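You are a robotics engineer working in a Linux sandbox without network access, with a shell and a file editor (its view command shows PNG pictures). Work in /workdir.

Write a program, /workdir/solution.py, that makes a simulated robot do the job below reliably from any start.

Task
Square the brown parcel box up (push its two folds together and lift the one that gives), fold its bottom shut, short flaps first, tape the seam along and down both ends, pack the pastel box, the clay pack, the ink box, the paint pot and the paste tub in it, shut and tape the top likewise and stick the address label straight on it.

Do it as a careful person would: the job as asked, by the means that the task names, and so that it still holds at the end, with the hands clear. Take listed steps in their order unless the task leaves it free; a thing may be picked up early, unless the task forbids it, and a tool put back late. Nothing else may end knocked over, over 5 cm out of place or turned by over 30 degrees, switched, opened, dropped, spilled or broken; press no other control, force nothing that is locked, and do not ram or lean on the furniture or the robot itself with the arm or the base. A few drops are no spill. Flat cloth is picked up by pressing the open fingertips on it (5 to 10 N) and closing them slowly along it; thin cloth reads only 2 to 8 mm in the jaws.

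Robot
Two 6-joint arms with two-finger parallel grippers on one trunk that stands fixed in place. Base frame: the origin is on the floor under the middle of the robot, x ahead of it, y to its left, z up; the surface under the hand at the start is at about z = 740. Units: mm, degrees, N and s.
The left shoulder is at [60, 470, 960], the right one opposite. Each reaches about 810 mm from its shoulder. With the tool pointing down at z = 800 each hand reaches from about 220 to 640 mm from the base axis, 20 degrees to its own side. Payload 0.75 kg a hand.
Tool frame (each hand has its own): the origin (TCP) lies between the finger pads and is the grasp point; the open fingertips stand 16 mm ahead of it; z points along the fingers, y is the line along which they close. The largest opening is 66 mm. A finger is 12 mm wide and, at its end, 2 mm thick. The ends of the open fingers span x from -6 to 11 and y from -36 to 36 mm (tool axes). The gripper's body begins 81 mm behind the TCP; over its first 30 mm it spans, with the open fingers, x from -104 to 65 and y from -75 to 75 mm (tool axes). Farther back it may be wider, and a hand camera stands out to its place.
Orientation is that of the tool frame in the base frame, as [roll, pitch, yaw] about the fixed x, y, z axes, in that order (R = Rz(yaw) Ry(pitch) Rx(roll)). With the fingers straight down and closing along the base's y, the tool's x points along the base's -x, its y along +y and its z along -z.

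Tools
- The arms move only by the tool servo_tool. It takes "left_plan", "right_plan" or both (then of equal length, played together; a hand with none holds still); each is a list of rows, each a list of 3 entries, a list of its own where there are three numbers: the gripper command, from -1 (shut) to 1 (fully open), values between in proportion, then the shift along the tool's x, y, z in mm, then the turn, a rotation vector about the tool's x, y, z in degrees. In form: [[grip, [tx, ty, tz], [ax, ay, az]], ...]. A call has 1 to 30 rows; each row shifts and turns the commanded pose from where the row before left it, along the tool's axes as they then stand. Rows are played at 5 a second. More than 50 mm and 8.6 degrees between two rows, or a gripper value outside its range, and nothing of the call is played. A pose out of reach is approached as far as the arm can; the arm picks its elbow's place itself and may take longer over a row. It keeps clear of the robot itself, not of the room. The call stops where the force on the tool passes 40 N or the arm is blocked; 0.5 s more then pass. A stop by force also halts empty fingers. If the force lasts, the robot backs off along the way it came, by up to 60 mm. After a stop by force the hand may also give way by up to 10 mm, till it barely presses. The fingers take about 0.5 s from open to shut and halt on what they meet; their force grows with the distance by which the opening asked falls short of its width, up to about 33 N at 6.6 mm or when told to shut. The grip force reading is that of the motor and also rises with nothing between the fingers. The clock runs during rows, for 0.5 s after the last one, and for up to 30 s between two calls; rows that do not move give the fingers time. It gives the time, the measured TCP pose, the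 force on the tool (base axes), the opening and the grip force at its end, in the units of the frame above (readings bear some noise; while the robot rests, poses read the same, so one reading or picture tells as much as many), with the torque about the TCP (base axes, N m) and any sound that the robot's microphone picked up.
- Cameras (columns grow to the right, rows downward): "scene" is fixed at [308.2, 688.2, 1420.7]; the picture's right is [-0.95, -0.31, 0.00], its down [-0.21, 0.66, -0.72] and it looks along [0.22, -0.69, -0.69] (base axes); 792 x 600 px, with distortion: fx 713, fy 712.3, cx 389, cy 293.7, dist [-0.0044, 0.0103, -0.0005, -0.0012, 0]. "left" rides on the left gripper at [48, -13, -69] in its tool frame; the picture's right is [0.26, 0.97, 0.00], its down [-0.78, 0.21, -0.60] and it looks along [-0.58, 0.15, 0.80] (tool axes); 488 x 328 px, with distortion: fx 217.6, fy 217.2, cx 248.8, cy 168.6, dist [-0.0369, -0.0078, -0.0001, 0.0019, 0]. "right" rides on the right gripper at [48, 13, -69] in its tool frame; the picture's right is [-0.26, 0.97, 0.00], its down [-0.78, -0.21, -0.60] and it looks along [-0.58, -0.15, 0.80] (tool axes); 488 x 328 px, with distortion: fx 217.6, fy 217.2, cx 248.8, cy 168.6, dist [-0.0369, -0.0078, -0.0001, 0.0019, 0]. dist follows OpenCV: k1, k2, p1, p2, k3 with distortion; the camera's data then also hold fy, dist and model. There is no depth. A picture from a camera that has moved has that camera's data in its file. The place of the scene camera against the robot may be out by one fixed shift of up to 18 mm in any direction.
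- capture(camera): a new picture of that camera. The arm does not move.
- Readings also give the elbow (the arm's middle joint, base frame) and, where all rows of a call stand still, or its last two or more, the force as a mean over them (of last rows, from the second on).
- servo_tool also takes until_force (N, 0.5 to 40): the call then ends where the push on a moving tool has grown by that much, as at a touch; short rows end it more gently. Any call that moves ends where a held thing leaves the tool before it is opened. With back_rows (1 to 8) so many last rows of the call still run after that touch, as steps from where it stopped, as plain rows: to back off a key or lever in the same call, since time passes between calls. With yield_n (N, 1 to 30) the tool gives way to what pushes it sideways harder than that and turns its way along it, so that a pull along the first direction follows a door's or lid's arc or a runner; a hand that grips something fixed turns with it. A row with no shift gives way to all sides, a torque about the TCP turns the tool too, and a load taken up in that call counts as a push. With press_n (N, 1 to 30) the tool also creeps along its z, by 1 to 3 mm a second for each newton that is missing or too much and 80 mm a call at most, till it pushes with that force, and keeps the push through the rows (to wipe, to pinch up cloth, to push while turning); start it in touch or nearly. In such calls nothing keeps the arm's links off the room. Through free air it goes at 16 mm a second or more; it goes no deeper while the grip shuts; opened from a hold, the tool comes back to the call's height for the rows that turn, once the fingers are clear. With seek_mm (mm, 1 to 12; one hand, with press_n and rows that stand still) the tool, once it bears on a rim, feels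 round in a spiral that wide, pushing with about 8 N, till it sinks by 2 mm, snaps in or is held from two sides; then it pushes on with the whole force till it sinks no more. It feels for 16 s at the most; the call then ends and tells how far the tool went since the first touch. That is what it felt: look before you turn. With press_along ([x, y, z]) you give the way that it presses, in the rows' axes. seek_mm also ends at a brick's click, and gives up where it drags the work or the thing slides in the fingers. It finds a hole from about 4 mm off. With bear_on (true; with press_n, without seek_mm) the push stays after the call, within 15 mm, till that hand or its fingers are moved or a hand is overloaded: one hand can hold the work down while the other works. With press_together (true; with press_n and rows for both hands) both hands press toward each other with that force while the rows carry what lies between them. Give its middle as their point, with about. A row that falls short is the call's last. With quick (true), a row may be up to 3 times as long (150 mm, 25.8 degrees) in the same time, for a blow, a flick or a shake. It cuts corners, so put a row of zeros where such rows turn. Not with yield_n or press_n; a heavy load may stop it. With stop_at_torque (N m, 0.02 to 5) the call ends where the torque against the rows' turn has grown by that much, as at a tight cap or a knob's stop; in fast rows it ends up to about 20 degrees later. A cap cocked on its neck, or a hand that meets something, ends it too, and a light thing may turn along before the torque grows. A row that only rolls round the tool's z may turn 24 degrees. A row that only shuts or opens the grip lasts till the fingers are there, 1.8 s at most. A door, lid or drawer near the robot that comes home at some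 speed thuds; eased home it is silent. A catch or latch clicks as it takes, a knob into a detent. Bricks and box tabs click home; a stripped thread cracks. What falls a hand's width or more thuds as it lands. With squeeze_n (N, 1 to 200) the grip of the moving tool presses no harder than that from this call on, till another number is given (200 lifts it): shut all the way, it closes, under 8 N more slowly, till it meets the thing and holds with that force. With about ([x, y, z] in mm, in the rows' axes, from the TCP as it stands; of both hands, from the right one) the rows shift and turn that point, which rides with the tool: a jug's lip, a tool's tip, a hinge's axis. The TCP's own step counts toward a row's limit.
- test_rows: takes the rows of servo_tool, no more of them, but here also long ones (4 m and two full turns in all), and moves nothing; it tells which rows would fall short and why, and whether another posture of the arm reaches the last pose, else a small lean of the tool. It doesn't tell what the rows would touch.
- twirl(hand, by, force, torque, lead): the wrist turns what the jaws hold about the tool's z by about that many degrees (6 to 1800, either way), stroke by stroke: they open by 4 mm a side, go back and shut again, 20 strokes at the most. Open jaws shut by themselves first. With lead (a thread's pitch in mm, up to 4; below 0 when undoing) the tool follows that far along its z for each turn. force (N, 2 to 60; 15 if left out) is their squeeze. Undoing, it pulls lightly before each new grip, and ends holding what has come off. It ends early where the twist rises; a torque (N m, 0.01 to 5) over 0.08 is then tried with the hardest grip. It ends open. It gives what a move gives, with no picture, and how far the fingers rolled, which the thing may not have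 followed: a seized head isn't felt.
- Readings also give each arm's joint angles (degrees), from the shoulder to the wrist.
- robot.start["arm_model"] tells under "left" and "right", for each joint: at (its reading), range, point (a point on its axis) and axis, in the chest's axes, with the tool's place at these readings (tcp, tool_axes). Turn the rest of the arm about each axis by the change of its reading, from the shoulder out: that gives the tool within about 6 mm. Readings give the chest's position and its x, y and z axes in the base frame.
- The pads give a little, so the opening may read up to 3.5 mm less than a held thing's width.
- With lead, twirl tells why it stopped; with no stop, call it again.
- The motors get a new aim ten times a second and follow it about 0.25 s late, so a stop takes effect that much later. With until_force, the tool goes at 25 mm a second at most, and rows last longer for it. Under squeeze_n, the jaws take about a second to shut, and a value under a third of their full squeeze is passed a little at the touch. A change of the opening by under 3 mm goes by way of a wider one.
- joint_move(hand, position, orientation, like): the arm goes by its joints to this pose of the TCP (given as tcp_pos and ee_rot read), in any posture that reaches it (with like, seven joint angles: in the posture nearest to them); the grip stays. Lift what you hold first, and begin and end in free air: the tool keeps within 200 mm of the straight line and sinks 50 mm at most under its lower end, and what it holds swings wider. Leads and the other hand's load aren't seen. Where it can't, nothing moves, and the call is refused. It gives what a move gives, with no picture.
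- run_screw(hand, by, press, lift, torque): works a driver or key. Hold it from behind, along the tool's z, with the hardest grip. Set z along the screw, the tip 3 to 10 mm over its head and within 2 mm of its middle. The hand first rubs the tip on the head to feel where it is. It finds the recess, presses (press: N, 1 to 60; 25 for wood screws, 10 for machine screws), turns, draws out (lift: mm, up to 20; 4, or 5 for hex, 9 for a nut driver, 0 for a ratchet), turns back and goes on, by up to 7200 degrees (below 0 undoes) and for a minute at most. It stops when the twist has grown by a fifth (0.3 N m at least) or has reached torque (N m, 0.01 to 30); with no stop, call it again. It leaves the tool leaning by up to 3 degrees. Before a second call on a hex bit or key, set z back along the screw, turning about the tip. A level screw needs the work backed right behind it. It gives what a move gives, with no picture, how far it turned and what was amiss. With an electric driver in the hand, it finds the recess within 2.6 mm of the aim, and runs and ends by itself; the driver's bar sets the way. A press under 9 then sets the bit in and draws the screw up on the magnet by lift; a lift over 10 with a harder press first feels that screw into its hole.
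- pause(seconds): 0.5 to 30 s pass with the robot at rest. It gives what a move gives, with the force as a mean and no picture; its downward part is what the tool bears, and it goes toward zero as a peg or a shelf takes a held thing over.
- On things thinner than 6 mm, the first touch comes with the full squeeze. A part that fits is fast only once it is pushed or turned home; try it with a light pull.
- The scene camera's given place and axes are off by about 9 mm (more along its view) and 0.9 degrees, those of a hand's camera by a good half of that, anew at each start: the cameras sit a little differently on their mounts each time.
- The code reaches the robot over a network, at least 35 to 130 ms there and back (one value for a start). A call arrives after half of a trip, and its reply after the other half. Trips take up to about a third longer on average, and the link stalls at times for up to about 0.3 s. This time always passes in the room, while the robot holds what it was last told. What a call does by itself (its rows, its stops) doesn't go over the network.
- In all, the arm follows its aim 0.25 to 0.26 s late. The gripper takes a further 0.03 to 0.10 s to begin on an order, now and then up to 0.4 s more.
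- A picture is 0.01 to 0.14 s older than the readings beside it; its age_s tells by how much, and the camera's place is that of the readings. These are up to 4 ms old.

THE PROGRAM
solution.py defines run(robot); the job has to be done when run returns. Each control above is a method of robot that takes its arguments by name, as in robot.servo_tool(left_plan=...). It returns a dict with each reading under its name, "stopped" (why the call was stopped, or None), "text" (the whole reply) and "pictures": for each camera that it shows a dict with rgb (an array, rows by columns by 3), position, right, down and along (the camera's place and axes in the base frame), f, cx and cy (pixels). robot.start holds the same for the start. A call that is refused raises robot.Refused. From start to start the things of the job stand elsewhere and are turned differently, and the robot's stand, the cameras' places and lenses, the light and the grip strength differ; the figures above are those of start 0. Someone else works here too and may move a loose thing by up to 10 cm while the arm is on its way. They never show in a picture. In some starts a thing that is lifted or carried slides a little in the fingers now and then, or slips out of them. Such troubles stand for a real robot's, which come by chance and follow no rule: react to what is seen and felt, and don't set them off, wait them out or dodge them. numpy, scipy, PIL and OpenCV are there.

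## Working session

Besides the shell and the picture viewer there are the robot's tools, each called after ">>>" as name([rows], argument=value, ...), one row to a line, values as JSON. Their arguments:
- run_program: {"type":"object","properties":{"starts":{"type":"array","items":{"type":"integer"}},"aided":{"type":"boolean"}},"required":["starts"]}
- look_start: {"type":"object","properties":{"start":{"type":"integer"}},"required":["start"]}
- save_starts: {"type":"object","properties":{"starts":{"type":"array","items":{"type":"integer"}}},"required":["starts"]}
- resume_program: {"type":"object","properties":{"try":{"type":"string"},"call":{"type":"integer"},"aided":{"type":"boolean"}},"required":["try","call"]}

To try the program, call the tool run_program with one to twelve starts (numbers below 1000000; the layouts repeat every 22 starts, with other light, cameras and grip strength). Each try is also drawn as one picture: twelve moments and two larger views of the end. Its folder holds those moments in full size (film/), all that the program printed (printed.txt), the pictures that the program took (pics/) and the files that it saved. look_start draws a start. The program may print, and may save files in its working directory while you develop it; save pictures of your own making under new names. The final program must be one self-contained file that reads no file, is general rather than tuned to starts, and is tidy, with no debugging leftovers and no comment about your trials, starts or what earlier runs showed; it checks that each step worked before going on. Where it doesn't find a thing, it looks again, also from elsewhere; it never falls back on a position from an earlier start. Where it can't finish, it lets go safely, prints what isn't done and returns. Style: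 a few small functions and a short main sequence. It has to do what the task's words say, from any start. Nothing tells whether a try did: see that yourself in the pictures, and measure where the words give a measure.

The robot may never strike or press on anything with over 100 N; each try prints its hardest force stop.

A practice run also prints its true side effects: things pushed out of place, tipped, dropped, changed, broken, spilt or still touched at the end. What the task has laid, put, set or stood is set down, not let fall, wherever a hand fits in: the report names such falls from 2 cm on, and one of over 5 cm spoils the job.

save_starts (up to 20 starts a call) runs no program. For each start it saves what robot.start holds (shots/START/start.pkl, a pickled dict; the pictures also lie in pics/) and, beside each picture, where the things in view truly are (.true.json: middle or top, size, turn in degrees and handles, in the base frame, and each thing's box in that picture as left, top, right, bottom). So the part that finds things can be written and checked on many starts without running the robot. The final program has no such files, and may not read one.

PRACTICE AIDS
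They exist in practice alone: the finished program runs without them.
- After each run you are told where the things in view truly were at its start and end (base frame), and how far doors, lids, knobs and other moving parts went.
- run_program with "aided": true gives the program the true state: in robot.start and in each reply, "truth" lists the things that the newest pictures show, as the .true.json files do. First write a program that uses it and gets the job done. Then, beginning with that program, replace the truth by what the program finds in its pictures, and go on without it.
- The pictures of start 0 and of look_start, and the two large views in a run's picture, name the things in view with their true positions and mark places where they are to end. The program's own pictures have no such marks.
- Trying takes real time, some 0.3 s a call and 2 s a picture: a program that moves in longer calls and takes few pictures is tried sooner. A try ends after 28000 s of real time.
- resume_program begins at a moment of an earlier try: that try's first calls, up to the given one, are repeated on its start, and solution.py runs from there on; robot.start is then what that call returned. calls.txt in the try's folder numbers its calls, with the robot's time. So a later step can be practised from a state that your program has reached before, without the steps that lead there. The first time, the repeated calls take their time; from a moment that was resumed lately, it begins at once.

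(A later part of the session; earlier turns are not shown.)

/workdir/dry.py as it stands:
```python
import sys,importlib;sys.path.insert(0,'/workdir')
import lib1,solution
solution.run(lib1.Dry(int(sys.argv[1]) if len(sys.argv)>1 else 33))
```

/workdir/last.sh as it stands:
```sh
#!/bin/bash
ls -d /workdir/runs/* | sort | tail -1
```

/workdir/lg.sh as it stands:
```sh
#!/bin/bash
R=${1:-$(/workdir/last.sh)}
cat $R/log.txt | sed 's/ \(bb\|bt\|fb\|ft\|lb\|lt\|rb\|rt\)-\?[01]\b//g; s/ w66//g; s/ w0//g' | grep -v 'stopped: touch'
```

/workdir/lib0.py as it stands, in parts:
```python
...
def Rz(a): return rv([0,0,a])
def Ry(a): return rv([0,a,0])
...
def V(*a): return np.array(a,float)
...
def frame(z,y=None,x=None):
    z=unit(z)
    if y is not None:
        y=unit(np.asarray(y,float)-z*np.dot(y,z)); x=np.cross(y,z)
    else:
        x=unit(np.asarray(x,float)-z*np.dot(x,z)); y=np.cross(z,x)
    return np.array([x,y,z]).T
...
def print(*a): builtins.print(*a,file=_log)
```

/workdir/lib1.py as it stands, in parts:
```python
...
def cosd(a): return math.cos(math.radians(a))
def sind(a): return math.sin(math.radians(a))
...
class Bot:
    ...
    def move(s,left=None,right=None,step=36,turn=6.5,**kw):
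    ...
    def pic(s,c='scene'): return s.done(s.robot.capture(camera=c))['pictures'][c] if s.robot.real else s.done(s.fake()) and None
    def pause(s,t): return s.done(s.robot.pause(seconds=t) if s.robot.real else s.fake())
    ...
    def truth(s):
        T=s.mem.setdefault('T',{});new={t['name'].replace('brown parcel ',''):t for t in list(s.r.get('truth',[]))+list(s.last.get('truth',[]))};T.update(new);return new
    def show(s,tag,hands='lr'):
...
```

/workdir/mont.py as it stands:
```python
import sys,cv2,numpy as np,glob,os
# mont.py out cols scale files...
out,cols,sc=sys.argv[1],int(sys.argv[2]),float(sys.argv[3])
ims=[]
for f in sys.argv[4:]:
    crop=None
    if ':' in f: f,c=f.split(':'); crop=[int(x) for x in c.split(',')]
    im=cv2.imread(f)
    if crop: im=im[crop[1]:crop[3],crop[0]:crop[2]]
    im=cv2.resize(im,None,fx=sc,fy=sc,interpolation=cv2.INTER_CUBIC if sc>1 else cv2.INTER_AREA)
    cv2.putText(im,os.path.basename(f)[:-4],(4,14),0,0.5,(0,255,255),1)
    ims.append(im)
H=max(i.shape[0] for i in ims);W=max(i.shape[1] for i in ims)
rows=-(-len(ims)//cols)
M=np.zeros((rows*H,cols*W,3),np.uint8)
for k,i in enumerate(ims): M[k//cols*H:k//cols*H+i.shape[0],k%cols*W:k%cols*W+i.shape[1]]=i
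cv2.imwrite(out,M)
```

View /workdir/v/a.png

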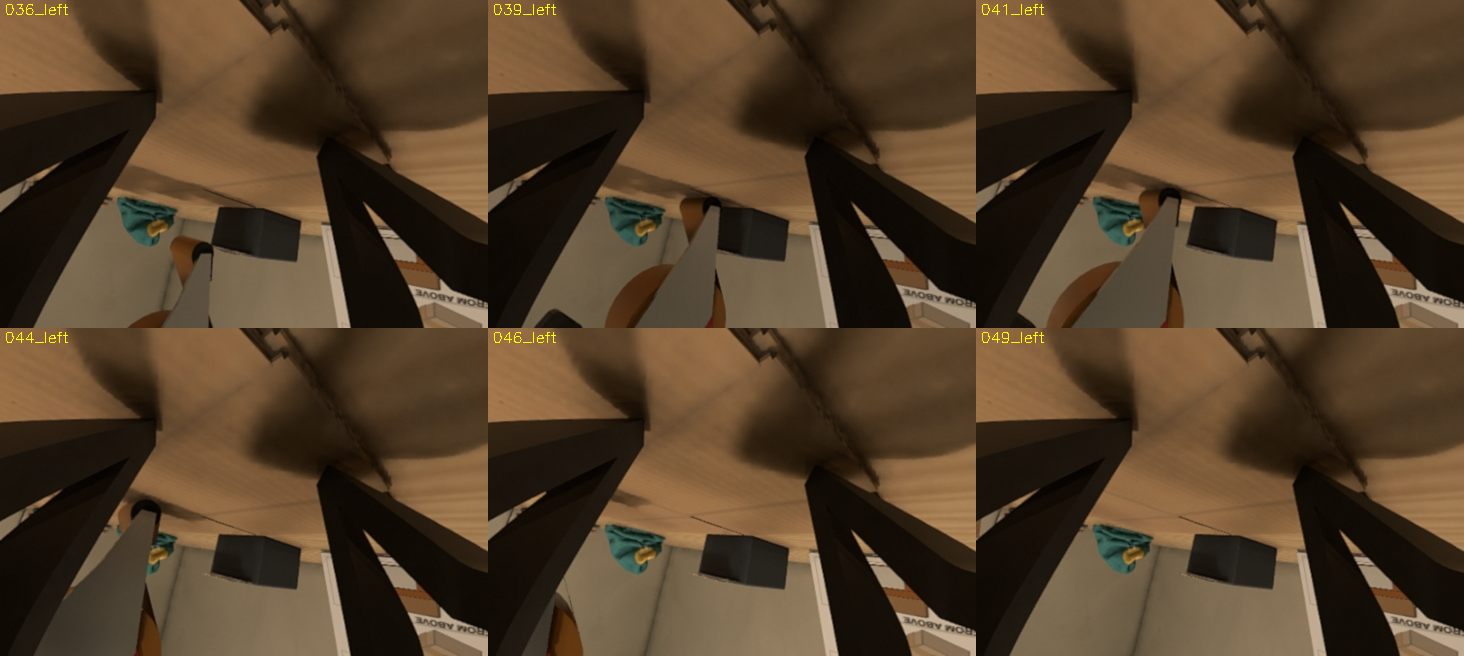

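View /workdir/v/b.png

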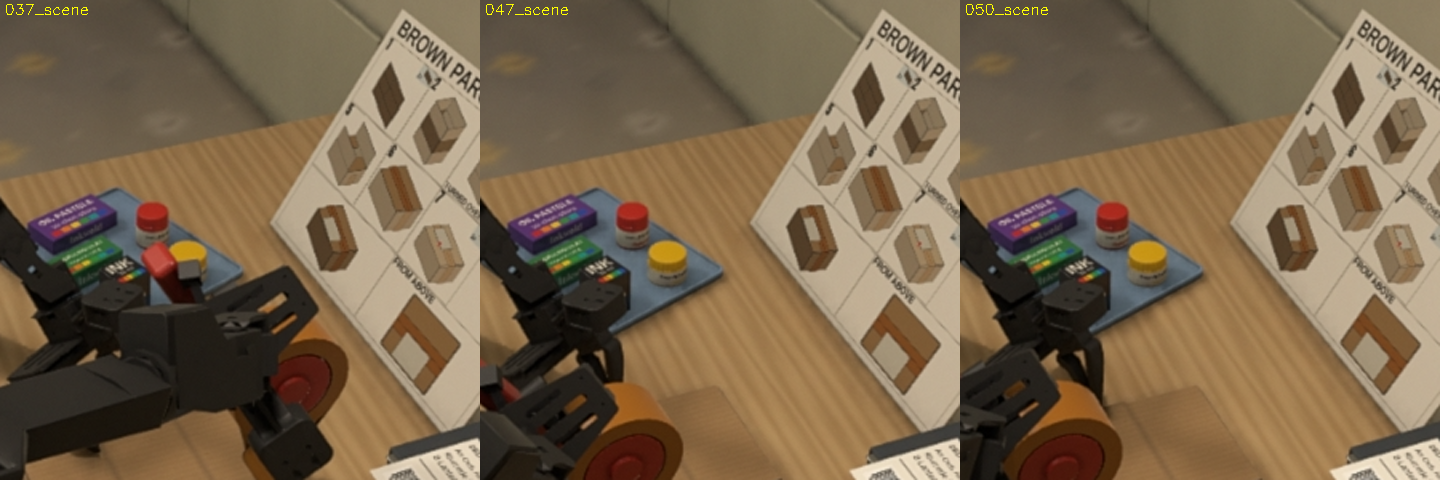

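```bash
cd /workdir; P=runs/029_start33/pics; python3 mont.py v/a.png 4 3.5 $P/036_left.png:140,210,250,328 $P/039_left.png:160,170,270,288 $P/041_left.png:130,160,240,278 $P/044_left.png:80,150,190,268; ls runs/028_start33/pics runs/029_start33/film; cat runs/029_start33/printed.txt | cut -c1-400 | tail
```

```text
runs/028_start33/pics:
000_left.json
000_left.png
000_right.json
000_right.png
000_scene.json
000_scene.png
004_right.json
004_right.png
007_right.json
007_right.png
010_right.json
010_right.png
016_right.json
016_right.png
018_scene.json
018_scene.png
024_right.json
024_right.png
025_scene.json
025_scene.png
026_left.json
026_left.png

runs/029_start33/film:
00_0s.png
01_6s.png
02_12s.png
03_17s.png
04_24s.png
05_29s.png
06_40s.png
07_40s.png
08_47s.png
09_49s.png
10_52s.png
11_52s.png
```

View /workdir/v/a.png

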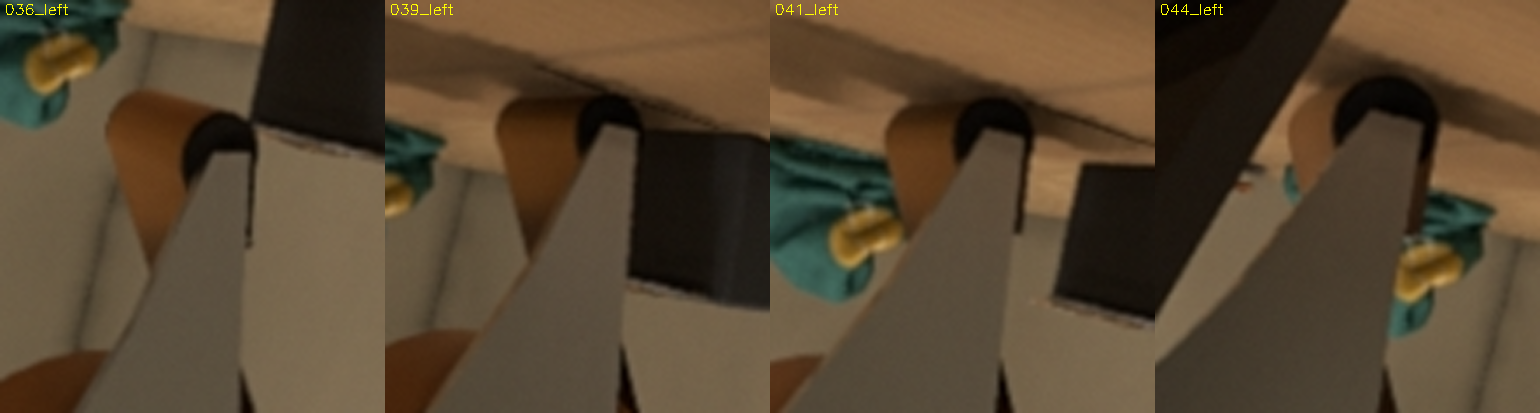

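```bash
cd /workdir; cat > solution.py <<'E'
import sys,time; sys.path.insert(0,'/workdir')
from lib1 import *
be=38
G=np.array([[-cosd(be),0,sind(be)],[0,1,0],[-sind(be),0,-cosd(be)]]).T   # gun axes in tool
RO=G@V(192,-31,0)
def gun(p,lean,yaw=0):
    Rg=Rz(yaw)@Ry(-lean)@np.array([-Z,X,-Y]).T
    R=Rg@G.T
    return np.array(p,float)-R@RO,R
def run(robot):
    b=Bot(robot,('029_start33',29))
    def tg(): 
        t=b.truth().get('red tape gun');print('   ',t and (t['centre'],t['yaw'],t['tilt'],t['foot_top_z'],t['handles']),b.r['right_wrist_torque'],[k for k in b.truth() if 'tape' in k])
    for lean,z in((10,745),(-15,745)):
        b.move(right=gun([560,-120,800],lean))
        b.move(right=gun([560,-120,z],lean),step=6);b.pause(1);b.show(f'down {lean}');b.pic('left');tg()
        for x in (520,470):
            b.move(right=gun([x,-120,z],lean),step=8);b.show(f'{x}');b.pic('left');tg()
        b.move(right=gun([460,-120,800],lean),step=8);b.show('up');b.pic('left');tg()
    b.pic()
E
python3 dry.py
```

```text
#32 down 10 t40 l:[440 55 755] e[0 0 0] F[-5 5 11] w66 r:[557 -120 939] e[0 0 0] F[0 0 -2] w22 bb0 bt0 fb0 ft0 lb0 lt0 lw2
    ([511.0, -109.0, 961.0], 3.0, 91, [796.0, 1126.0], [[451.0, -112.0, 1035.0]]) [-0.06, 0.14, -0.11] ['red tape gun']
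#34 520 t40 l:[440 55 755] e[0 0 0] F[-5 5 11] w66 r:[517 -120 939] e[0 0 0] F[0 0 -2] w22 bb0 bt0 fb0 ft0 lb0 lt0 lw2
    ([511.0, -109.0, 961.0], 3.0, 91, [796.0, 1126.0], [[451.0, -112.0, 1035.0]]) [-0.06, 0.14, -0.11] ['red tape gun']
#36 470 t40 l:[440 55 755] e[0 0 0] F[-5 5 11] w66 r:[467 -120 939] e[0 0 0] F[0 0 -2] w22 bb0 bt0 fb0 ft0 lb0 lt0 lw2
    ([511.0, -109.0, 961.0], 3.0, 91, [796.0, 1126.0], [[451.0, -112.0, 1035.0]]) [-0.06, 0.14, -0.11] ['red tape gun']
#38 up t40 l:[440 55 755] e[0 0 0] F[-5 5 11] w66 r:[457 -120 994] e[0 0 0] F[0 0 -2] w22 bb0 bt0 fb0 ft0 lb0 lt0 lw2
    ([511.0, -109.0, 961.0], 3.0, 91, [796.0, 1126.0], [[451.0, -112.0, 1035.0]]) [-0.06, 0.14, -0.11] ['red tape gun']
OUT OF REACH right [ 609.2 -120.   980.3] 620.134759871695
OUT OF REACH right [ 639.6 -120.   977.4] 655.3951291285307
OUT OF REACH right [ 639.6 -120.   971.9] 654.2738358176742
OUT OF REACH right [ 639.6 -120.   966.4] 653.1969298655212
OUT OF REACH right [ 639.6 -120.   960.9] 652.1646311598876
OUT OF REACH right [ 639.6 -120.   955.4] 651.1771518458567
OUT OF REACH right [ 639.6 -120.   949.9] 650.2346961184488
OUT OF REACH right [ 639.6 -120.   944.4] 649.3374600209208
OUT OF REACH right [ 639.6 -120.   938.9] 648.4856312491362
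OUT OF REACH right [ 639.6 -120.   933.4] 647.6793889624405
OUT OF REACH right [ 639.6 -120.   927.9] 646.9189036014715
OUT OF REACH right [ 639.6 -120.   922.4] 646.2043367133182
#42 down -15 t40 l:[440 55 755] e[0 0 0] F[-5 5 11] w66 r:[640 -120 922] e[0 0 0] F[0 0 -2] w22 bb0 bt0 fb0 ft0 lb0 lt0 lw2
    ([511.0, -109.0, 961.0], 3.0, 91, [796.0, 1126.0], [[451.0, -112.0, 1035.0]]) [-0.06, 0.14, -0.11] ['red tape gun']
OUT OF REACH right [ 631.6 -120.   922.4] 638.6395381167322
OUT OF REACH right [ 623.6 -120.   922.4] 631.085473216431
OUT OF REACH right [ 615.6 -120.   922.4] 623.542532120833
OUT OF REACH right [ 607.6 -120.   922.4] 616.0111234568038
OUT OF REACH right [ 599.6 -120.   922.4] 608.4916754413056
#44 520 t40 l:[440 55 755] e[0 0 0] F[-5 5 11] w66 r:[600 -120 922] e[0 0 0] F[0 0 -2] w22 bb0 bt0 fb0 ft0 lb0 lt0 lw2
    ([511.0, -109.0, 961.0], 3.0, 91, [796.0, 1126.0], [[451.0, -112.0, 1035.0]]) [-0.06, 0.14, -0.11] ['red tape gun']
#46 470 t40 l:[440 55 755] e[0 0 0] F[-5 5 11] w66 r:[550 -120 922] e[0 0 0] F[0 0 -2] w22 bb0 bt0 fb0 ft0 lb0 lt0 lw2
    ([511.0, -109.0, 961.0], 3.0, 91, [796.0, 1126.0], [[451.0, -112.0, 1035.0]]) [-0.06, 0.14, -0.11] ['red tape gun']
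#48 up t40 l:[440 55 755] e[0 0 0] F[-5 5 11] w66 r:[540 -120 977] e[0 0 0] F[0 0 -2] w22 bb0 bt0 fb0 ft0 lb0 lt0 lw2
    ([511.0, -109.0, 961.0], 3.0, 91, [796.0, 1126.0], [[451.0, -112.0, 1035.0]]) [-0.06, 0.14, -0.11] ['red tape gun']
```

>>> resume_program(try="029_start33", call=29, aided=true)

```text
start 33: the program crashed; ended at 54 s after 11 calls; force stops 0; side effects: pc carton left is still touched; pc carton left bottom is still touched; pc gun is still touched; picture: runs/030_start33/film.png
truly, at the start (base frame, mm): brown parcel box middle [465.0, -25.0, 742.0], turned -90.0 degrees; pastel box middle [524.0, 411.0, 757.0], turned 19.0 degrees; brown parcel box inside top [425.0, -25.0, 823.0], turned -90.0 degrees; clay pack middle [508.0, 320.0, 760.0], turned 19.0 degrees; ink box middle [529.0, 243.0, 773.0], turned 19.0 degrees; paint pot middle [607.0, 355.0, 769.0], turned 109.0 degrees; paste tub middle [619.0, 274.0, 764.0], turned 109.0 degrees; address label middle [679.0, -180.0, 815.0], turned -90.0 degrees; goods tray middle [550.0, 335.0, 745.0], turned 19.0 degrees; brown parcel box front bottom flap middle [379.0, -25.0, 742.0], turned to 0.0 degrees (shut 90.0, open 0.0); brown parcel box left bottom flap middle [383.0, 5.0, 748.0], turned to 0.0 degrees (shut 90.0, open 0.0); brown parcel box back bottom flap middle [379.0, -185.0, 751.0], turned to 0.0 degrees (shut 90.0, open 0.0); brown parcel box right bottom flap middle [383.0, -215.0, 745.0], turned to -0.0 degrees (shut 90.0, open 0.0); brown parcel box left wall middle [465.0, 5.0, 748.0], turned to 2.0 degrees (shut 90.0, open 0.0); brown parcel box back wall middle [465.0, -185.0, 751.0], turned to 178.0 degrees (shut 90.0, open 0.0); brown parcel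 box right wall middle [465.0, -215.0, 745.0], turned to 2.0 degrees (shut 90.0, open 0.0)
truly, at the end (base frame, mm): brown parcel box middle [469.0, -30.0, 742.0], turned -90.0 degrees; pastel box middle [524.0, 411.0, 757.0], turned 19.0 degrees; brown parcel box inside top [430.0, -30.0, 823.0], turned -90.0 degrees; clay pack middle [508.0, 320.0, 760.0], turned 19.0 degrees; ink box middle [529.0, 243.0, 773.0], turned 19.0 degrees; paint pot middle [607.0, 355.0, 769.0], turned 109.0 degrees; paste tub middle [619.0, 274.0, 764.0], turned 109.0 degrees; address label middle [679.0, -180.0, 815.0], turned -90.0 degrees; brown parcel box left wall middle [469.0, 0.0, 748.0], turned to 2.0 degrees (shut 90.0, open 0.0); brown parcel box left bottom flap middle [387.0, 1.0, 748.0], turned to 0.3 degrees (shut 90.0, open 0.0); red tape gun middle [592.0, -134.0, 896.0], turned -159.0 degrees; brown parcel box front bottom flap middle [383.0, -29.0, 742.0], turned to 0.0 degrees (shut 90.0, open 0.0); brown parcel box left top flap middle [552.0, 0.0, 748.0], turned to 0.0 degrees (shut 90.0, open 0.0); brown parcel box front top flap middle [556.0, -30.0, 742.0], turned to 0.1 degrees (shut 90.0, open 0.0); brown parcel box back top flap middle [555.0, -190.0, 751.0], turned to 0.4 degrees (shut 90.0, open 0.0); label feeder middle [705.0, -180.0, 777.0], turned -90.0 degrees
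truly, parts that move: brown parcel box front bottom flap turns from 90 (shut) to 0 (open) degrees: 0 at the start, 0 to 0 on the way, 0 at the end; brown parcel box left bottom flap turns from 90 (shut) to 0 (open) degrees: 0 at the start, 0 to 0.3 on the way, 0.3 at the end; brown parcel box back bottom flap turns from 90 (shut) to 0 (open) degrees: 0 at the start, 0 to 0 on the way, 0 at the end; brown parcel box right bottom flap turns from 90 (shut) to 0 (open) degrees: -0 at the start, -0 to -0 on the way, -0 at the end; brown parcel box left wall turns from 90 (shut) to 0 (open) degrees: 2 at the start, 2 to 2 on the way, 2 at the end; brown parcel box back wall turns from 90 (shut) to 0 (open) degrees: 178 at the start, 178 to 178 on the way, 178 at the end; brown parcel box right wall turns from 90 (shut) to 0 (open) degrees: 2 at the start, 2 to 2 on the way, 2 at the end; brown parcel box left top flap turns from 90 (shut) to 0 (open) degrees: 0 at the start, 0 to 0 on the way, 0 at the end
Traceback (most recent call last):
  File "solution.py", line 15, in run
    b.move(right=gun([560,-120,800],lean))
    ~~~~~~^^^^^^^^^^^^^^^^^^^^^^^^^^^^^^^^
  File "/workdir/lib1.py", line 94, in move
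    print('  FELL SHORT:',re.search(r'.*out of reach.*',r['text']).group(0));s.done(r);raise RuntimeError('fell short')
                                                                                       ^^^^^^^^^^^^^^^^^^^^^^^^^^^^^^^^
RuntimeError: fell short
```

```bash
cd /workdir; ./lg.sh; P=$(./last.sh)/pics; python3 mont.py v/a.png 4 0.8 $(ls $P/*_left.png | tail -8)
```

```text
#32 down 10 t46 l:[443 50 764] e[3 -5 10] F[-5 6 11] r:[561 -117 964] e[4 3 24] F[2 -1 16] w22 lw2
    ([583.0, -119.0, 911.0], -9.0, 89, [750.0, 1071.0], [[554.0, -117.0, 1002.0]]) [-0.04, 0.48, 0.12] ['red tape gun']
#34 520 t48 l:[443 50 765] e[3 -5 10] F[-5 5 12] r:[524 -122 964] e[7 -2 25] F[6 1 10] w22 | box[469 -29 742] y-90 t0 lw2
    ([549.0, -123.0, 913.0], -4.0, 89, [750.0, 1076.0], [[513.0, -123.0, 1002.0]]) [0.07, -0.16, 0.16] ['red tape gun']
#36 470 t50 l:[443 50 765] e[3 -5 10] F[-6 6 11] r:[474 -121 964] e[7 -1 24] F[5 2 12] w22 | box[469 -29 742] y-90 t0 lw2
    ([500.0, -122.0, 913.0], -2.0, 90, [750.0, 1077.0], [[464.0, -122.0, 1002.0]]) [0.05, -0.17, 0.11] ['red tape gun']
#38 up t52 l:[443 50 765] e[3 -5 10] F[-3 4 11] r:[457 -122 986] e[0 -2 -9] F[1 1 -8] w22 | box[469 -29 742] y-90 t0 lw2
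    ([479.0, -127.0, 933.0], -24.0, 87, [771.0, 1094.0], [[450.0, -122.0, 1023.0]]) [0.06, 0.06, -0.14] ['red tape gun']
OUT OF REACH right [ 609.2 -120.   980.3] 620.134759871695
OUT OF REACH right [ 639.6 -120.   977.4] 655.3951291285307
  FELL SHORT: right hand out of reach, approached as far as the arm can: row 5 (row 5: the arm is stretched; short by 14.0 mm and 2.0 degrees)
```

View /workdir/v/a.png

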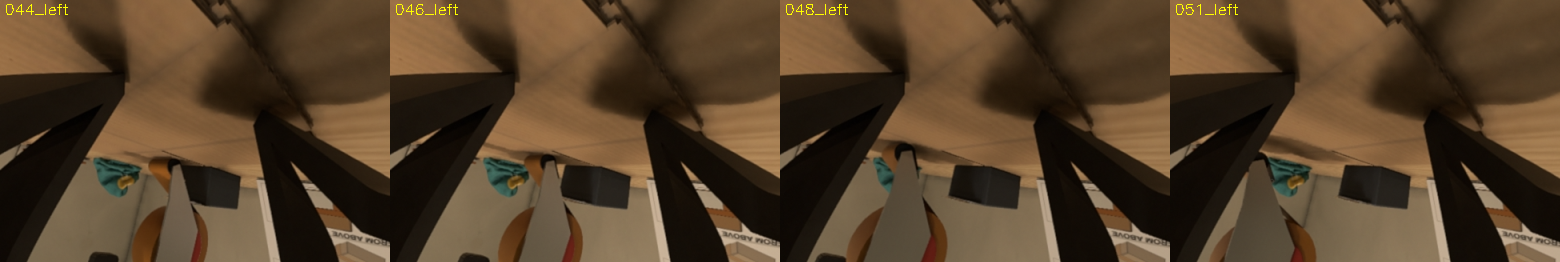

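```bash
cd /workdir; P=runs/028_start33/pics; python3 mont.py v/a.png 2 1.6 $P/004_right.png $P/007_right.png $P/026_left.png $P/010_right.png
```

```text
(no output)
```

View /workdir/v/a.png

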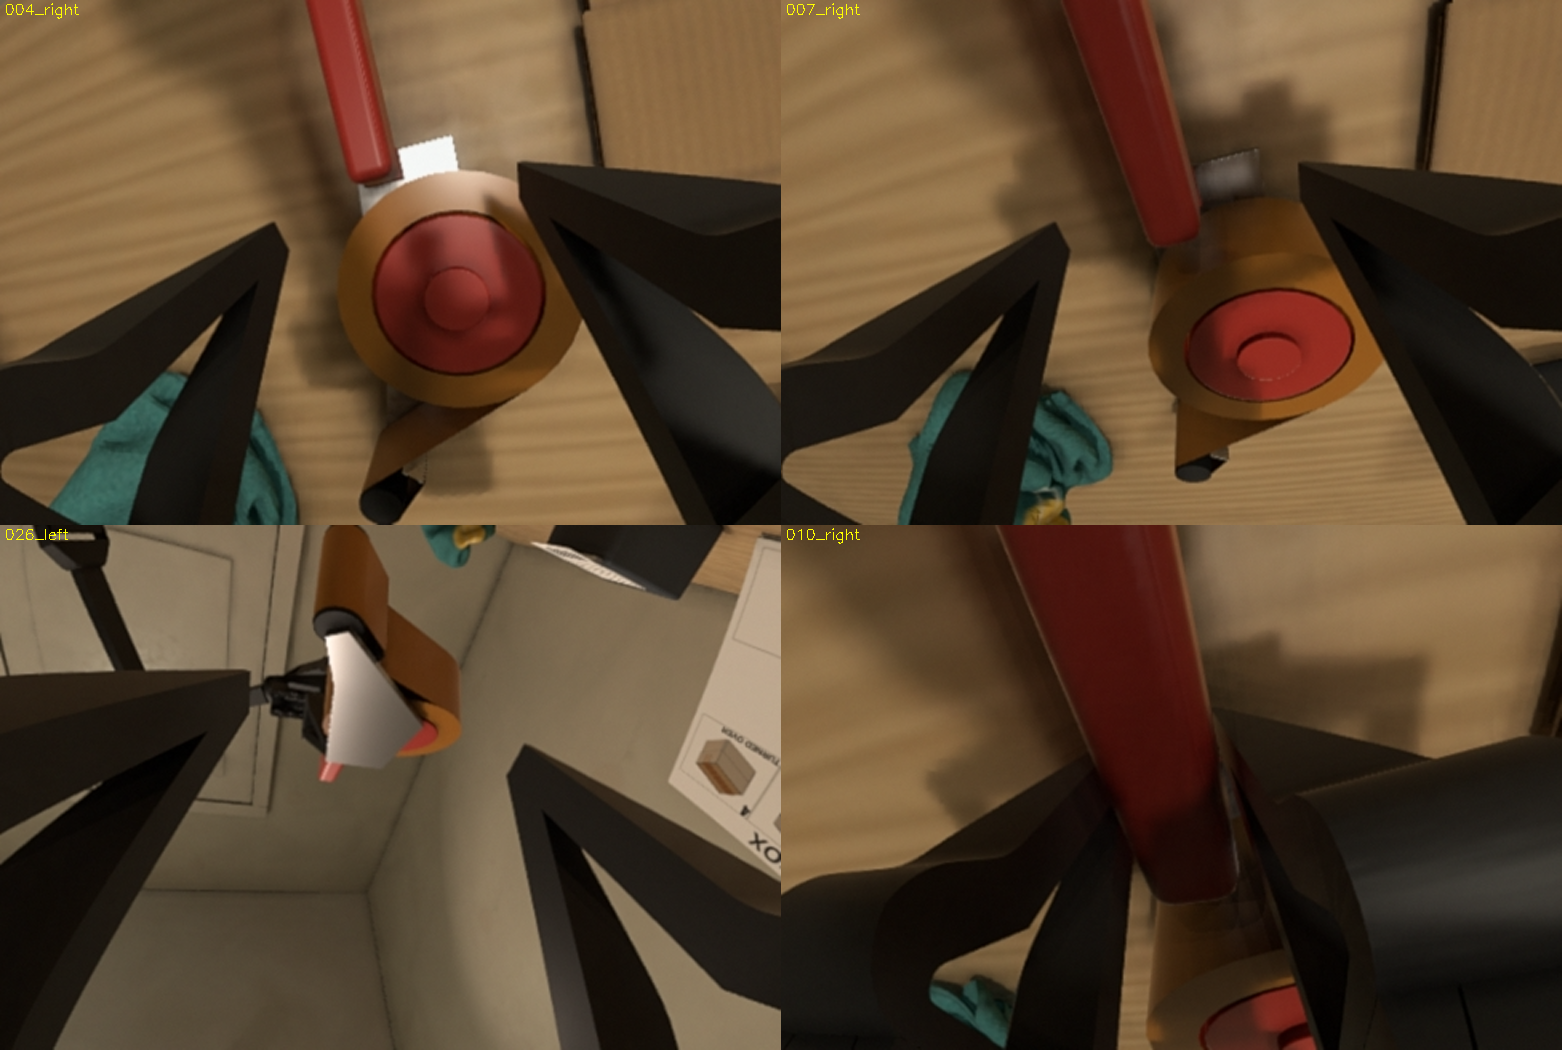

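```bash
cd /workdir; cat > solution.py <<'E'
import sys,time; sys.path.insert(0,'/workdir')
from lib1 import *
be=38
G=np.array([[-cosd(be),0,sind(be)],[0,1,0],[-sind(be),0,-cosd(be)]]).T   # gun axes in tool
RO=G@V(192,-31,0)
def gun(p,lean,yaw=0):
    Rg=Rz(yaw)@Ry(-lean)@np.array([-Z,X,-Y]).T
    R=Rg@G.T
    return np.array(p,float)-R@RO,R
def run(robot):
    b=Bot(robot,('029_start33',29))
    def tg(): 
        t=b.truth().get('red tape gun');print('   ',t and (t['centre'],t['yaw'],t['tilt'],t['foot_top_z']),b.r['right_wrist_torque'],[k for k in b.truth() if 'tape' in k],b.r.get('sound'))
    for lean,x0,z in((60,570,752),(-32,440,750)):
        b.move(right=gun([x0,-125,810],lean))
        b.move(right=gun([x0,-125,z],lean),step=6);b.pause(2);b.show(f'down {lean}','r');b.pic('left');tg()
        for x in (x0-30,x0-70):
            b.move(right=gun([x,-125,z],lean),step=4);b.show(f'{x}','r');b.pic('left');tg()
        b.move(right=gun([x0-80,-125,810],lean),step=8);b.show('up','r');b.pic('left');tg()
    b.pic()
E
cat > d.sh <<'E'
#!/bin/bash
cd /workdir; python3 dry.py $1 2>&1 | grep -v '^#\|^    ' | awk '!/OUT OF/ || !(n++%8)' | head -${2:-20}
E
chmod +x d.sh; ./d.sh
```

```text
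  WARN #30 {'right fast': (-2, 3)}
OUT OF REACH right [ 568.  -125.   956.4] 611.4740944014608
OUT OF REACH right [ 568.  -125.   908.4] 605.4220738142787
  WARN #41 {'right J2': (-4, 10)}
  WARN #44 {'right J2': (-4, 0)}
```

```bash
cd /workdir; sed -i 's/((60,570,752),(-32,440,750))/((56,580,752),(-32,425,750))/; s/for x in (x0-30,x0-70)/for x in (x0-25,x0-55)/; s/x0-80/x0-55/' solution.py; ./d.sh
```

```text
  WARN #30 {'right fast': (-3, 3)}
```

>>> resume_program(try="029_start33", call=29, aided=true)

```text
start 33: the program ran to its end; ended at 71 s after 21 calls; force stops 0; side effects: pc carton left is still touched; pc carton left bottom is still touched; pc gun is still touched; picture: runs/031_start33/film.png
truly, at the start (base frame, mm): brown parcel box middle [465.0, -25.0, 742.0], turned -90.0 degrees; pastel box middle [524.0, 411.0, 757.0], turned 19.0 degrees; brown parcel box inside top [425.0, -25.0, 823.0], turned -90.0 degrees; clay pack middle [508.0, 320.0, 760.0], turned 19.0 degrees; ink box middle [529.0, 243.0, 773.0], turned 19.0 degrees; paint pot middle [607.0, 355.0, 769.0], turned 109.0 degrees; paste tub middle [619.0, 274.0, 764.0], turned 109.0 degrees; address label middle [679.0, -180.0, 815.0], turned -90.0 degrees; goods tray middle [550.0, 335.0, 745.0], turned 19.0 degrees; brown parcel box front bottom flap middle [379.0, -25.0, 742.0], turned to 0.0 degrees (shut 90.0, open 0.0); brown parcel box left bottom flap middle [383.0, 5.0, 748.0], turned to 0.0 degrees (shut 90.0, open 0.0); brown parcel box back bottom flap middle [379.0, -185.0, 751.0], turned to 0.0 degrees (shut 90.0, open 0.0); brown parcel box right bottom flap middle [383.0, -215.0, 745.0], turned to -0.0 degrees (shut 90.0, open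 0.0); brown parcel box left wall middle [465.0, 5.0, 748.0], turned to 2.0 degrees (shut 90.0, open 0.0); brown parcel box back wall middle [465.0, -185.0, 751.0], turned to 178.0 degrees (shut 90.0, open 0.0); brown parcel box right wall middle [465.0, -215.0, 745.0], turned to 2.0 degrees (shut 90.0, open 0.0)
truly, at the end (base frame, mm): brown parcel box middle [470.0, -30.0, 742.0], turned -90.0 degrees; pastel box middle [524.0, 411.0, 757.0], turned 19.0 degrees; brown parcel box inside top [430.0, -30.0, 823.0], turned -90.0 degrees; clay pack middle [508.0, 320.0, 760.0], turned 19.0 degrees; ink box middle [529.0, 243.0, 773.0], turned 19.0 degrees; paint pot middle [607.0, 355.0, 769.0], turned 109.0 degrees; paste tub middle [619.0, 274.0, 764.0], turned 109.0 degrees; address label middle [679.0, -180.0, 815.0], turned -90.0 degrees; brown parcel box left wall middle [470.0, 0.0, 748.0], turned to 2.0 degrees (shut 90.0, open 0.0); brown parcel box left bottom flap middle [388.0, 0.0, 748.0], turned to 0.2 degrees (shut 90.0, open 0.0); red tape gun middle [477.0, -129.0, 887.0], turned -174.0 degrees; brown parcel box front bottom flap middle [384.0, -30.0, 742.0], turned to 0.0 degrees (shut 90.0, open 0.0); brown parcel box left top flap middle [552.0, 0.0, 748.0], turned to 0.0 degrees (shut 90.0, open 0.0); brown parcel box front top flap middle [556.0, -31.0, 742.0], turned to 0.1 degrees (shut 90.0, open 0.0); brown parcel box back wall middle [469.0, -190.0, 751.0], turned to 178.0 degrees (shut 90.0, open 0.0); brown parcel box back top flap middle [556.0, -190.0, 751.0], turned to 0.4 degrees (shut 90.0, open 0.0)
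truly, parts that move: brown parcel box front bottom flap turns from 90 (shut) to 0 (open) degrees: 0 at the start, 0 to 0.1 on the way, 0 at the end; brown parcel box left bottom flap turns from 90 (shut) to 0 (open) degrees: 0 at the start, 0 to 0.2 on the way, 0.2 at the end; brown parcel box back bottom flap turns from 90 (shut) to 0 (open) degrees: 0 at the start, 0 to 0 on the way, 0 at the end; brown parcel box right bottom flap turns from 90 (shut) to 0 (open) degrees: -0 at the start, -0 to -0 on the way, -0 at the end; brown parcel box left wall turns from 90 (shut) to 0 (open) degrees: 2 at the start, 2 to 2 on the way, 2 at the end; brown parcel box back wall turns from 90 (shut) to 0 (open) degrees: 178 at the start, 178 to 178 on the way, 178 at the end; brown parcel box right wall turns from 90 (shut) to 0 (open) degrees: 2 at the start, 2 to 2 on the way, 2 at the end; brown parcel box left top flap turns from 90 (shut) to 0 (open) degrees: 0 at the start, 0 to 0 on the way, 0 at the end
```

```bash
cd /workdir; ./lg.sh; P=$(./last.sh)/pics; python3 mont.py v/a.png 4 0.8 $(ls $P/*_left.png | tail -8)
```

```text
  WARN #30 {'right fast': (-3, 3)}
#32 down 56 t47 r:[437 -123 888] e[-2 2 2] F[-1 -2 5] w22 | box[469 -29 742] y-90 t0 lw2
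    ([492.0, -120.0, 878.0], 3.0, 90, [748.0, 1009.0]) [-0.14, -0.65, -0.04] ['red tape gun'] None
#34 555 t49 r:[416 -125 888] e[3 0 3] F[3 2 -1] w22 | box[469 -29 742] y-90 t0 lw2
    ([472.0, -123.0, 879.0], 3.0, 90, [748.0, 1010.0]) [-0.16, -0.46, 0.04] ['red tape gun'] None
#36 525 t52 r:[386 -125 887] e[3 0 2] F[5 2 -1] w22 | box[469 -29 742] y-90 t0 lw2
    ([442.0, -122.0, 879.0], 2.0, 90, [748.0, 1009.0]) [-0.18, -0.53, -0.01] ['red tape gun'] None
#38 up t54 r:[382 -126 932] e[-1 -2 -11] F[0 0 -9] w22 | box[469 -30 742] y-90 t0 lw2
    ([437.0, -125.0, 917.0], 2.0, 91, [775.0, 1058.0]) [0.11, 0.23, 0.03] ['red tape gun'] None
#42 down -32 t63 r:[554 -124 899] e[1 1 3] F[0 0 7] w22 | box[470 -30 742] y-90 t0 lw2
    ([529.0, -128.0, 842.0], -175.0, 87, [683.0, 1001.0]) [-0.03, 0.75, 0.19] ['red tape gun'] None
#44 400 t66 r:[529 -125 899] e[1 0 3] F[10 4 0] w22 | box[470 -30 742] y-90 t0 lw2
    ([504.0, -129.0, 842.0], -176.0, 87, [683.0, 1001.0]) [0.05, 0.69, 0.08] ['red tape gun'] None
#46 370 t68 r:[499 -125 899] e[1 0 2] F[8 1 1] w22 | box[470 -30 742] y-90 t0 lw2
    ([474.0, -129.0, 842.0], -176.0, 87, [683.0, 1001.0]) [0.05, 0.67, 0.11] ['red tape gun'] None
#48 up t70 r:[497 -126 946] e[-1 -1 -11] F[3 1 -7] w22 | box[470 -30 742] y-90 t0 lw2
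    ([477.0, -129.0, 886.0], -174.0, 87, [724.0, 1049.0]) [0.1, -0.22, -0.15] ['red tape gun'] None
```

View /workdir/v/a.png

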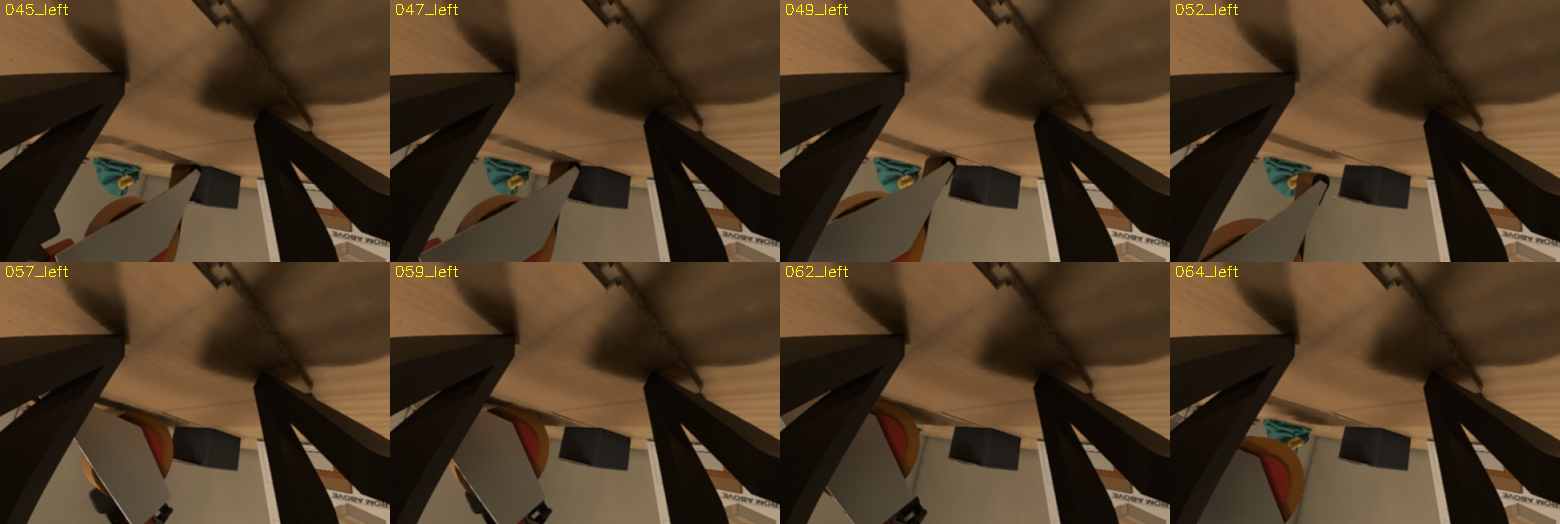

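```bash
cd /workdir; cat > solution.py <<'E'
import sys,time; sys.path.insert(0,'/workdir')
from lib1 import *
be=38
G=np.array([[-cosd(be),0,sind(be)],[0,1,0],[-sind(be),0,-cosd(be)]]).T   # gun axes in tool
RO=G@V(192,-31,0)
def gun(p,lean,yaw=0):
    Rg=Rz(yaw)@Ry(-lean)@np.array([-Z,X,-Y]).T
    R=Rg@G.T
    return np.array(p,float)-R@RO,R
def run(robot):
    b=Bot(robot,('029_start33',29))
    def tg(): 
        t=b.truth().get('red tape gun');print('   ',t and (t['centre'],t['yaw'],t['tilt'],t['foot_top_z']),b.r['right_wrist_torque'],[k for k in b.truth() if 'tape' in k],[l for l in b.r['text'].split('\n') if 'sound' in l or 'hear' in l])
    RL=frame([0.0,-1,-.15],x=[0,0,-1])
    b.move(left=([440,55,830],))
    b.move(left=([440,190,880],frame([0.0,-1,-1],x=[0,0,1])))
    for lean,x0,z in((35,505,738),):
        b.move(right=gun([x0,0,810],lean))
        b.move(right=gun([x0,0,z],lean),step=6);b.pause(3);b.show(f'down {lean}','r');b.pic('left');tg()
        for x in (x0-25,x0-60):
            b.move(right=gun([x,0,z],lean),step=3);b.show(f'{x}','r');b.pic('left');tg()
        print(b.r['text'],b.r.keys())
        b.move(right=gun([x0-60,0,830],lean),step=8);b.show('up','r');b.pic('left');tg()
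    b.pic()
E
./d.sh
```

```text
 dict_keys(['stopped', 'text', 'clock', 'left_tcp_pos', 'left_ee_rot', 'left_contact_force', 'left_wrist_torque', 'left_width', 'left_finger_force', 'left_joint angles', 'left_elbow', 'right_tcp_pos', 'right_ee_rot', 'right_contact_force', 'right_wrist_torque', 'right_width', 'right_finger_force', 'right_joint angles', 'right_elbow', "left joints allow a turn about the tool's z of", 'chest position', 'chest axes', 'truth'])
```

>>> resume_program(try="029_start33", call=29, aided=true)

```text
start 33: the program ran to its end; ended at 65 s after 13 calls; force stops 0; side effects: pc gun is still touched; picture: runs/032_start33/film.png
truly, at the start (base frame, mm): brown parcel box middle [465.0, -25.0, 742.0], turned -90.0 degrees; pastel box middle [524.0, 411.0, 757.0], turned 19.0 degrees; brown parcel box inside top [425.0, -25.0, 823.0], turned -90.0 degrees; clay pack middle [508.0, 320.0, 760.0], turned 19.0 degrees; ink box middle [529.0, 243.0, 773.0], turned 19.0 degrees; paint pot middle [607.0, 355.0, 769.0], turned 109.0 degrees; paste tub middle [619.0, 274.0, 764.0], turned 109.0 degrees; address label middle [679.0, -180.0, 815.0], turned -90.0 degrees; goods tray middle [550.0, 335.0, 745.0], turned 19.0 degrees; brown parcel box front bottom flap middle [379.0, -25.0, 742.0], turned to 0.0 degrees (shut 90.0, open 0.0); brown parcel box left bottom flap middle [383.0, 5.0, 748.0], turned to 0.0 degrees (shut 90.0, open 0.0); brown parcel box back bottom flap middle [379.0, -185.0, 751.0], turned to 0.0 degrees (shut 90.0, open 0.0); brown parcel box right bottom flap middle [383.0, -215.0, 745.0], turned to -0.0 degrees (shut 90.0, open 0.0); brown parcel box left wall middle [465.0, 5.0, 748.0],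 turned to 2.0 degrees (shut 90.0, open 0.0); brown parcel box back wall middle [465.0, -185.0, 751.0], turned to 178.0 degrees (shut 90.0, open 0.0); brown parcel box right wall middle [465.0, -215.0, 745.0], turned to 2.0 degrees (shut 90.0, open 0.0)
truly, at the end (base frame, mm): brown parcel box middle [468.0, -28.0, 742.0], turned -90.0 degrees; pastel box middle [524.0, 411.0, 757.0], turned 19.0 degrees; brown parcel box inside top [428.0, -28.0, 823.0], turned -90.0 degrees; clay pack middle [508.0, 320.0, 760.0], turned 19.0 degrees; ink box middle [529.0, 243.0, 773.0], turned 19.0 degrees; paint pot middle [607.0, 355.0, 769.0], turned 109.0 degrees; paste tub middle [619.0, 274.0, 764.0], turned 109.0 degrees; address label middle [679.0, -180.0, 815.0], turned -90.0 degrees; red tape gun middle [400.0, -5.0, 955.0], turned -4.0 degrees; goods tray middle [550.0, 335.0, 745.0], turned 19.0 degrees; brown parcel box left wall middle [468.0, 2.0, 748.0], turned to 2.0 degrees (shut 90.0, open 0.0); brown parcel box left bottom flap middle [385.0, 2.0, 748.0], turned to 0.3 degrees (shut 90.0, open 0.0); brown parcel box front bottom flap middle [382.0, -28.0, 742.0], turned to 0.0 degrees (shut 90.0, open 0.0); brown parcel box left top flap middle [550.0, 2.0, 748.0], turned to 0.3 degrees (shut 90.0, open 0.0); brown parcel box front top flap middle [554.0, -28.0, 742.0], turned to 0.0 degrees (shut 90.0, open 0.0); brown parcel box back bottom flap middle [382.0, -188.0, 751.0], turned to 0.0 degrees (shut 90.0, open 0.0)
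truly, parts that move: brown parcel box front bottom flap turns from 90 (shut) to 0 (open) degrees: 0 at the start, 0 to 0 on the way, 0 at the end; brown parcel box left bottom flap turns from 90 (shut) to 0 (open) degrees: 0 at the start, 0 to 0.3 on the way, 0.3 at the end; brown parcel box back bottom flap turns from 90 (shut) to 0 (open) degrees: 0 at the start, 0 to 0 on the way, 0 at the end; brown parcel box right bottom flap turns from 90 (shut) to 0 (open) degrees: -0 at the start, -0 to -0 on the way, -0 at the end; brown parcel box left wall turns from 90 (shut) to 0 (open) degrees: 2 at the start, 2 to 2 on the way, 2 at the end; brown parcel box back wall turns from 90 (shut) to 0 (open) degrees: 178 at the start, 178 to 178 on the way, 178 at the end; brown parcel box right wall turns from 90 (shut) to 0 (open) degrees: 2 at the start, 2 to 2 on the way, 2 at the end; brown parcel box left top flap turns from 90 (shut) to 0 (open) degrees: 0 at the start, 0 to 0.3 on the way, 0.3 at the end
```

```bash
cd /workdir; ./lg.sh | cut -c1-250; P=$(./last.sh)/pics; python3 mont.py v/a.png 3 1 $(ls $P/*_left.png | tail -4) $(ls $P/*_scene.png | tail -1):100,200,588,528
```

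```text
#34 down 35 t55 r:[416 6 925] e[-4 6 12] F[-1 1 8] w23 | box[468 -28 742] y-90 t0 lw2
    ([464.0, 9.0, 899.0], 2.0, 88, [744.0, 1055.0]) [-0.03, -0.87, -0.03] ['red tape gun'] []
#36 480 t58 r:[400 1 925] e[4 1 12] F[3 3 2] w23 | box[468 -28 742] y-90 t0 lw2
    ([448.0, 2.0, 900.0], 1.0, 88, [744.0, 1055.0]) [0.13, -0.75, 0.17] ['red tape gun'] []
#38 445 t61 r:[364 1 924] e[3 1 11] F[4 3 2] w23 | box[468 -28 742] y-90 t0 lw2
    ([412.0, 3.0, 900.0], 1.0, 88, [744.0, 1055.0]) [0.08, -0.79, 0.13] ['red tape gun'] []
clock: 61.1
left_tcp_pos: [439.1, 190.1, 882.2]
left_ee_rot: [-179.8, -45.1, -90.1]
left_contact_force: [2.7, -1.2, -2.1]
left_wrist_torque: [0.04, -0.04, 0.03]
left_width: 65.9
left_finger_force: 0.2
left_joint angles: [20.1, 22.8, 0.0, 106.6, 59.6, 50.4, 70.0]
left_elbow: [224.4, 409.5, 1214.8]
right_tcp_pos: [363.6, 1.0, 924.5]
right_ee_rot: [127.7, -37.9, 130.2]
right_contact_force: [4.1, 2.8, 2.0]
right_wrist_torque: [0.08, -0.79, 0.13]
right_width: 22.8
right_finger_force: 33.4
right_joint angles: [53.4, 21.0, 0.0, 110.4, 137.8, 16.0, -10.4]
right_elbow: [158.1, -342.3, 1218.3]
right joints allow a turn about the tool's z of: [180.0, -170.0]
chest position: [0.1, -0.0, 959.9]
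chest axes: [[1.0, 0.0, 0.0001], [0.0, 1.0, 0.0], [-0.0001, 0.0, 1.0]] dict_keys(['stopped', 'text', 'clock', 'left_tcp_pos', 'left_ee_rot', 'left_contact_force', 'left_wrist_torque', 'left_width', 'left_finger_force', 'left_joint angles', 'left_elbo
#40 up t64 r:[359 -1 993] e[-2 -1 -12] F[1 2 -7] w22 | box[468 -28 742] y-90 t0 lw2
    ([400.0, -5.0, 955.0], -4.0, 87, [790.0, 1119.0]) [0.03, 0.15, -0.11] ['red tape gun'] []
```

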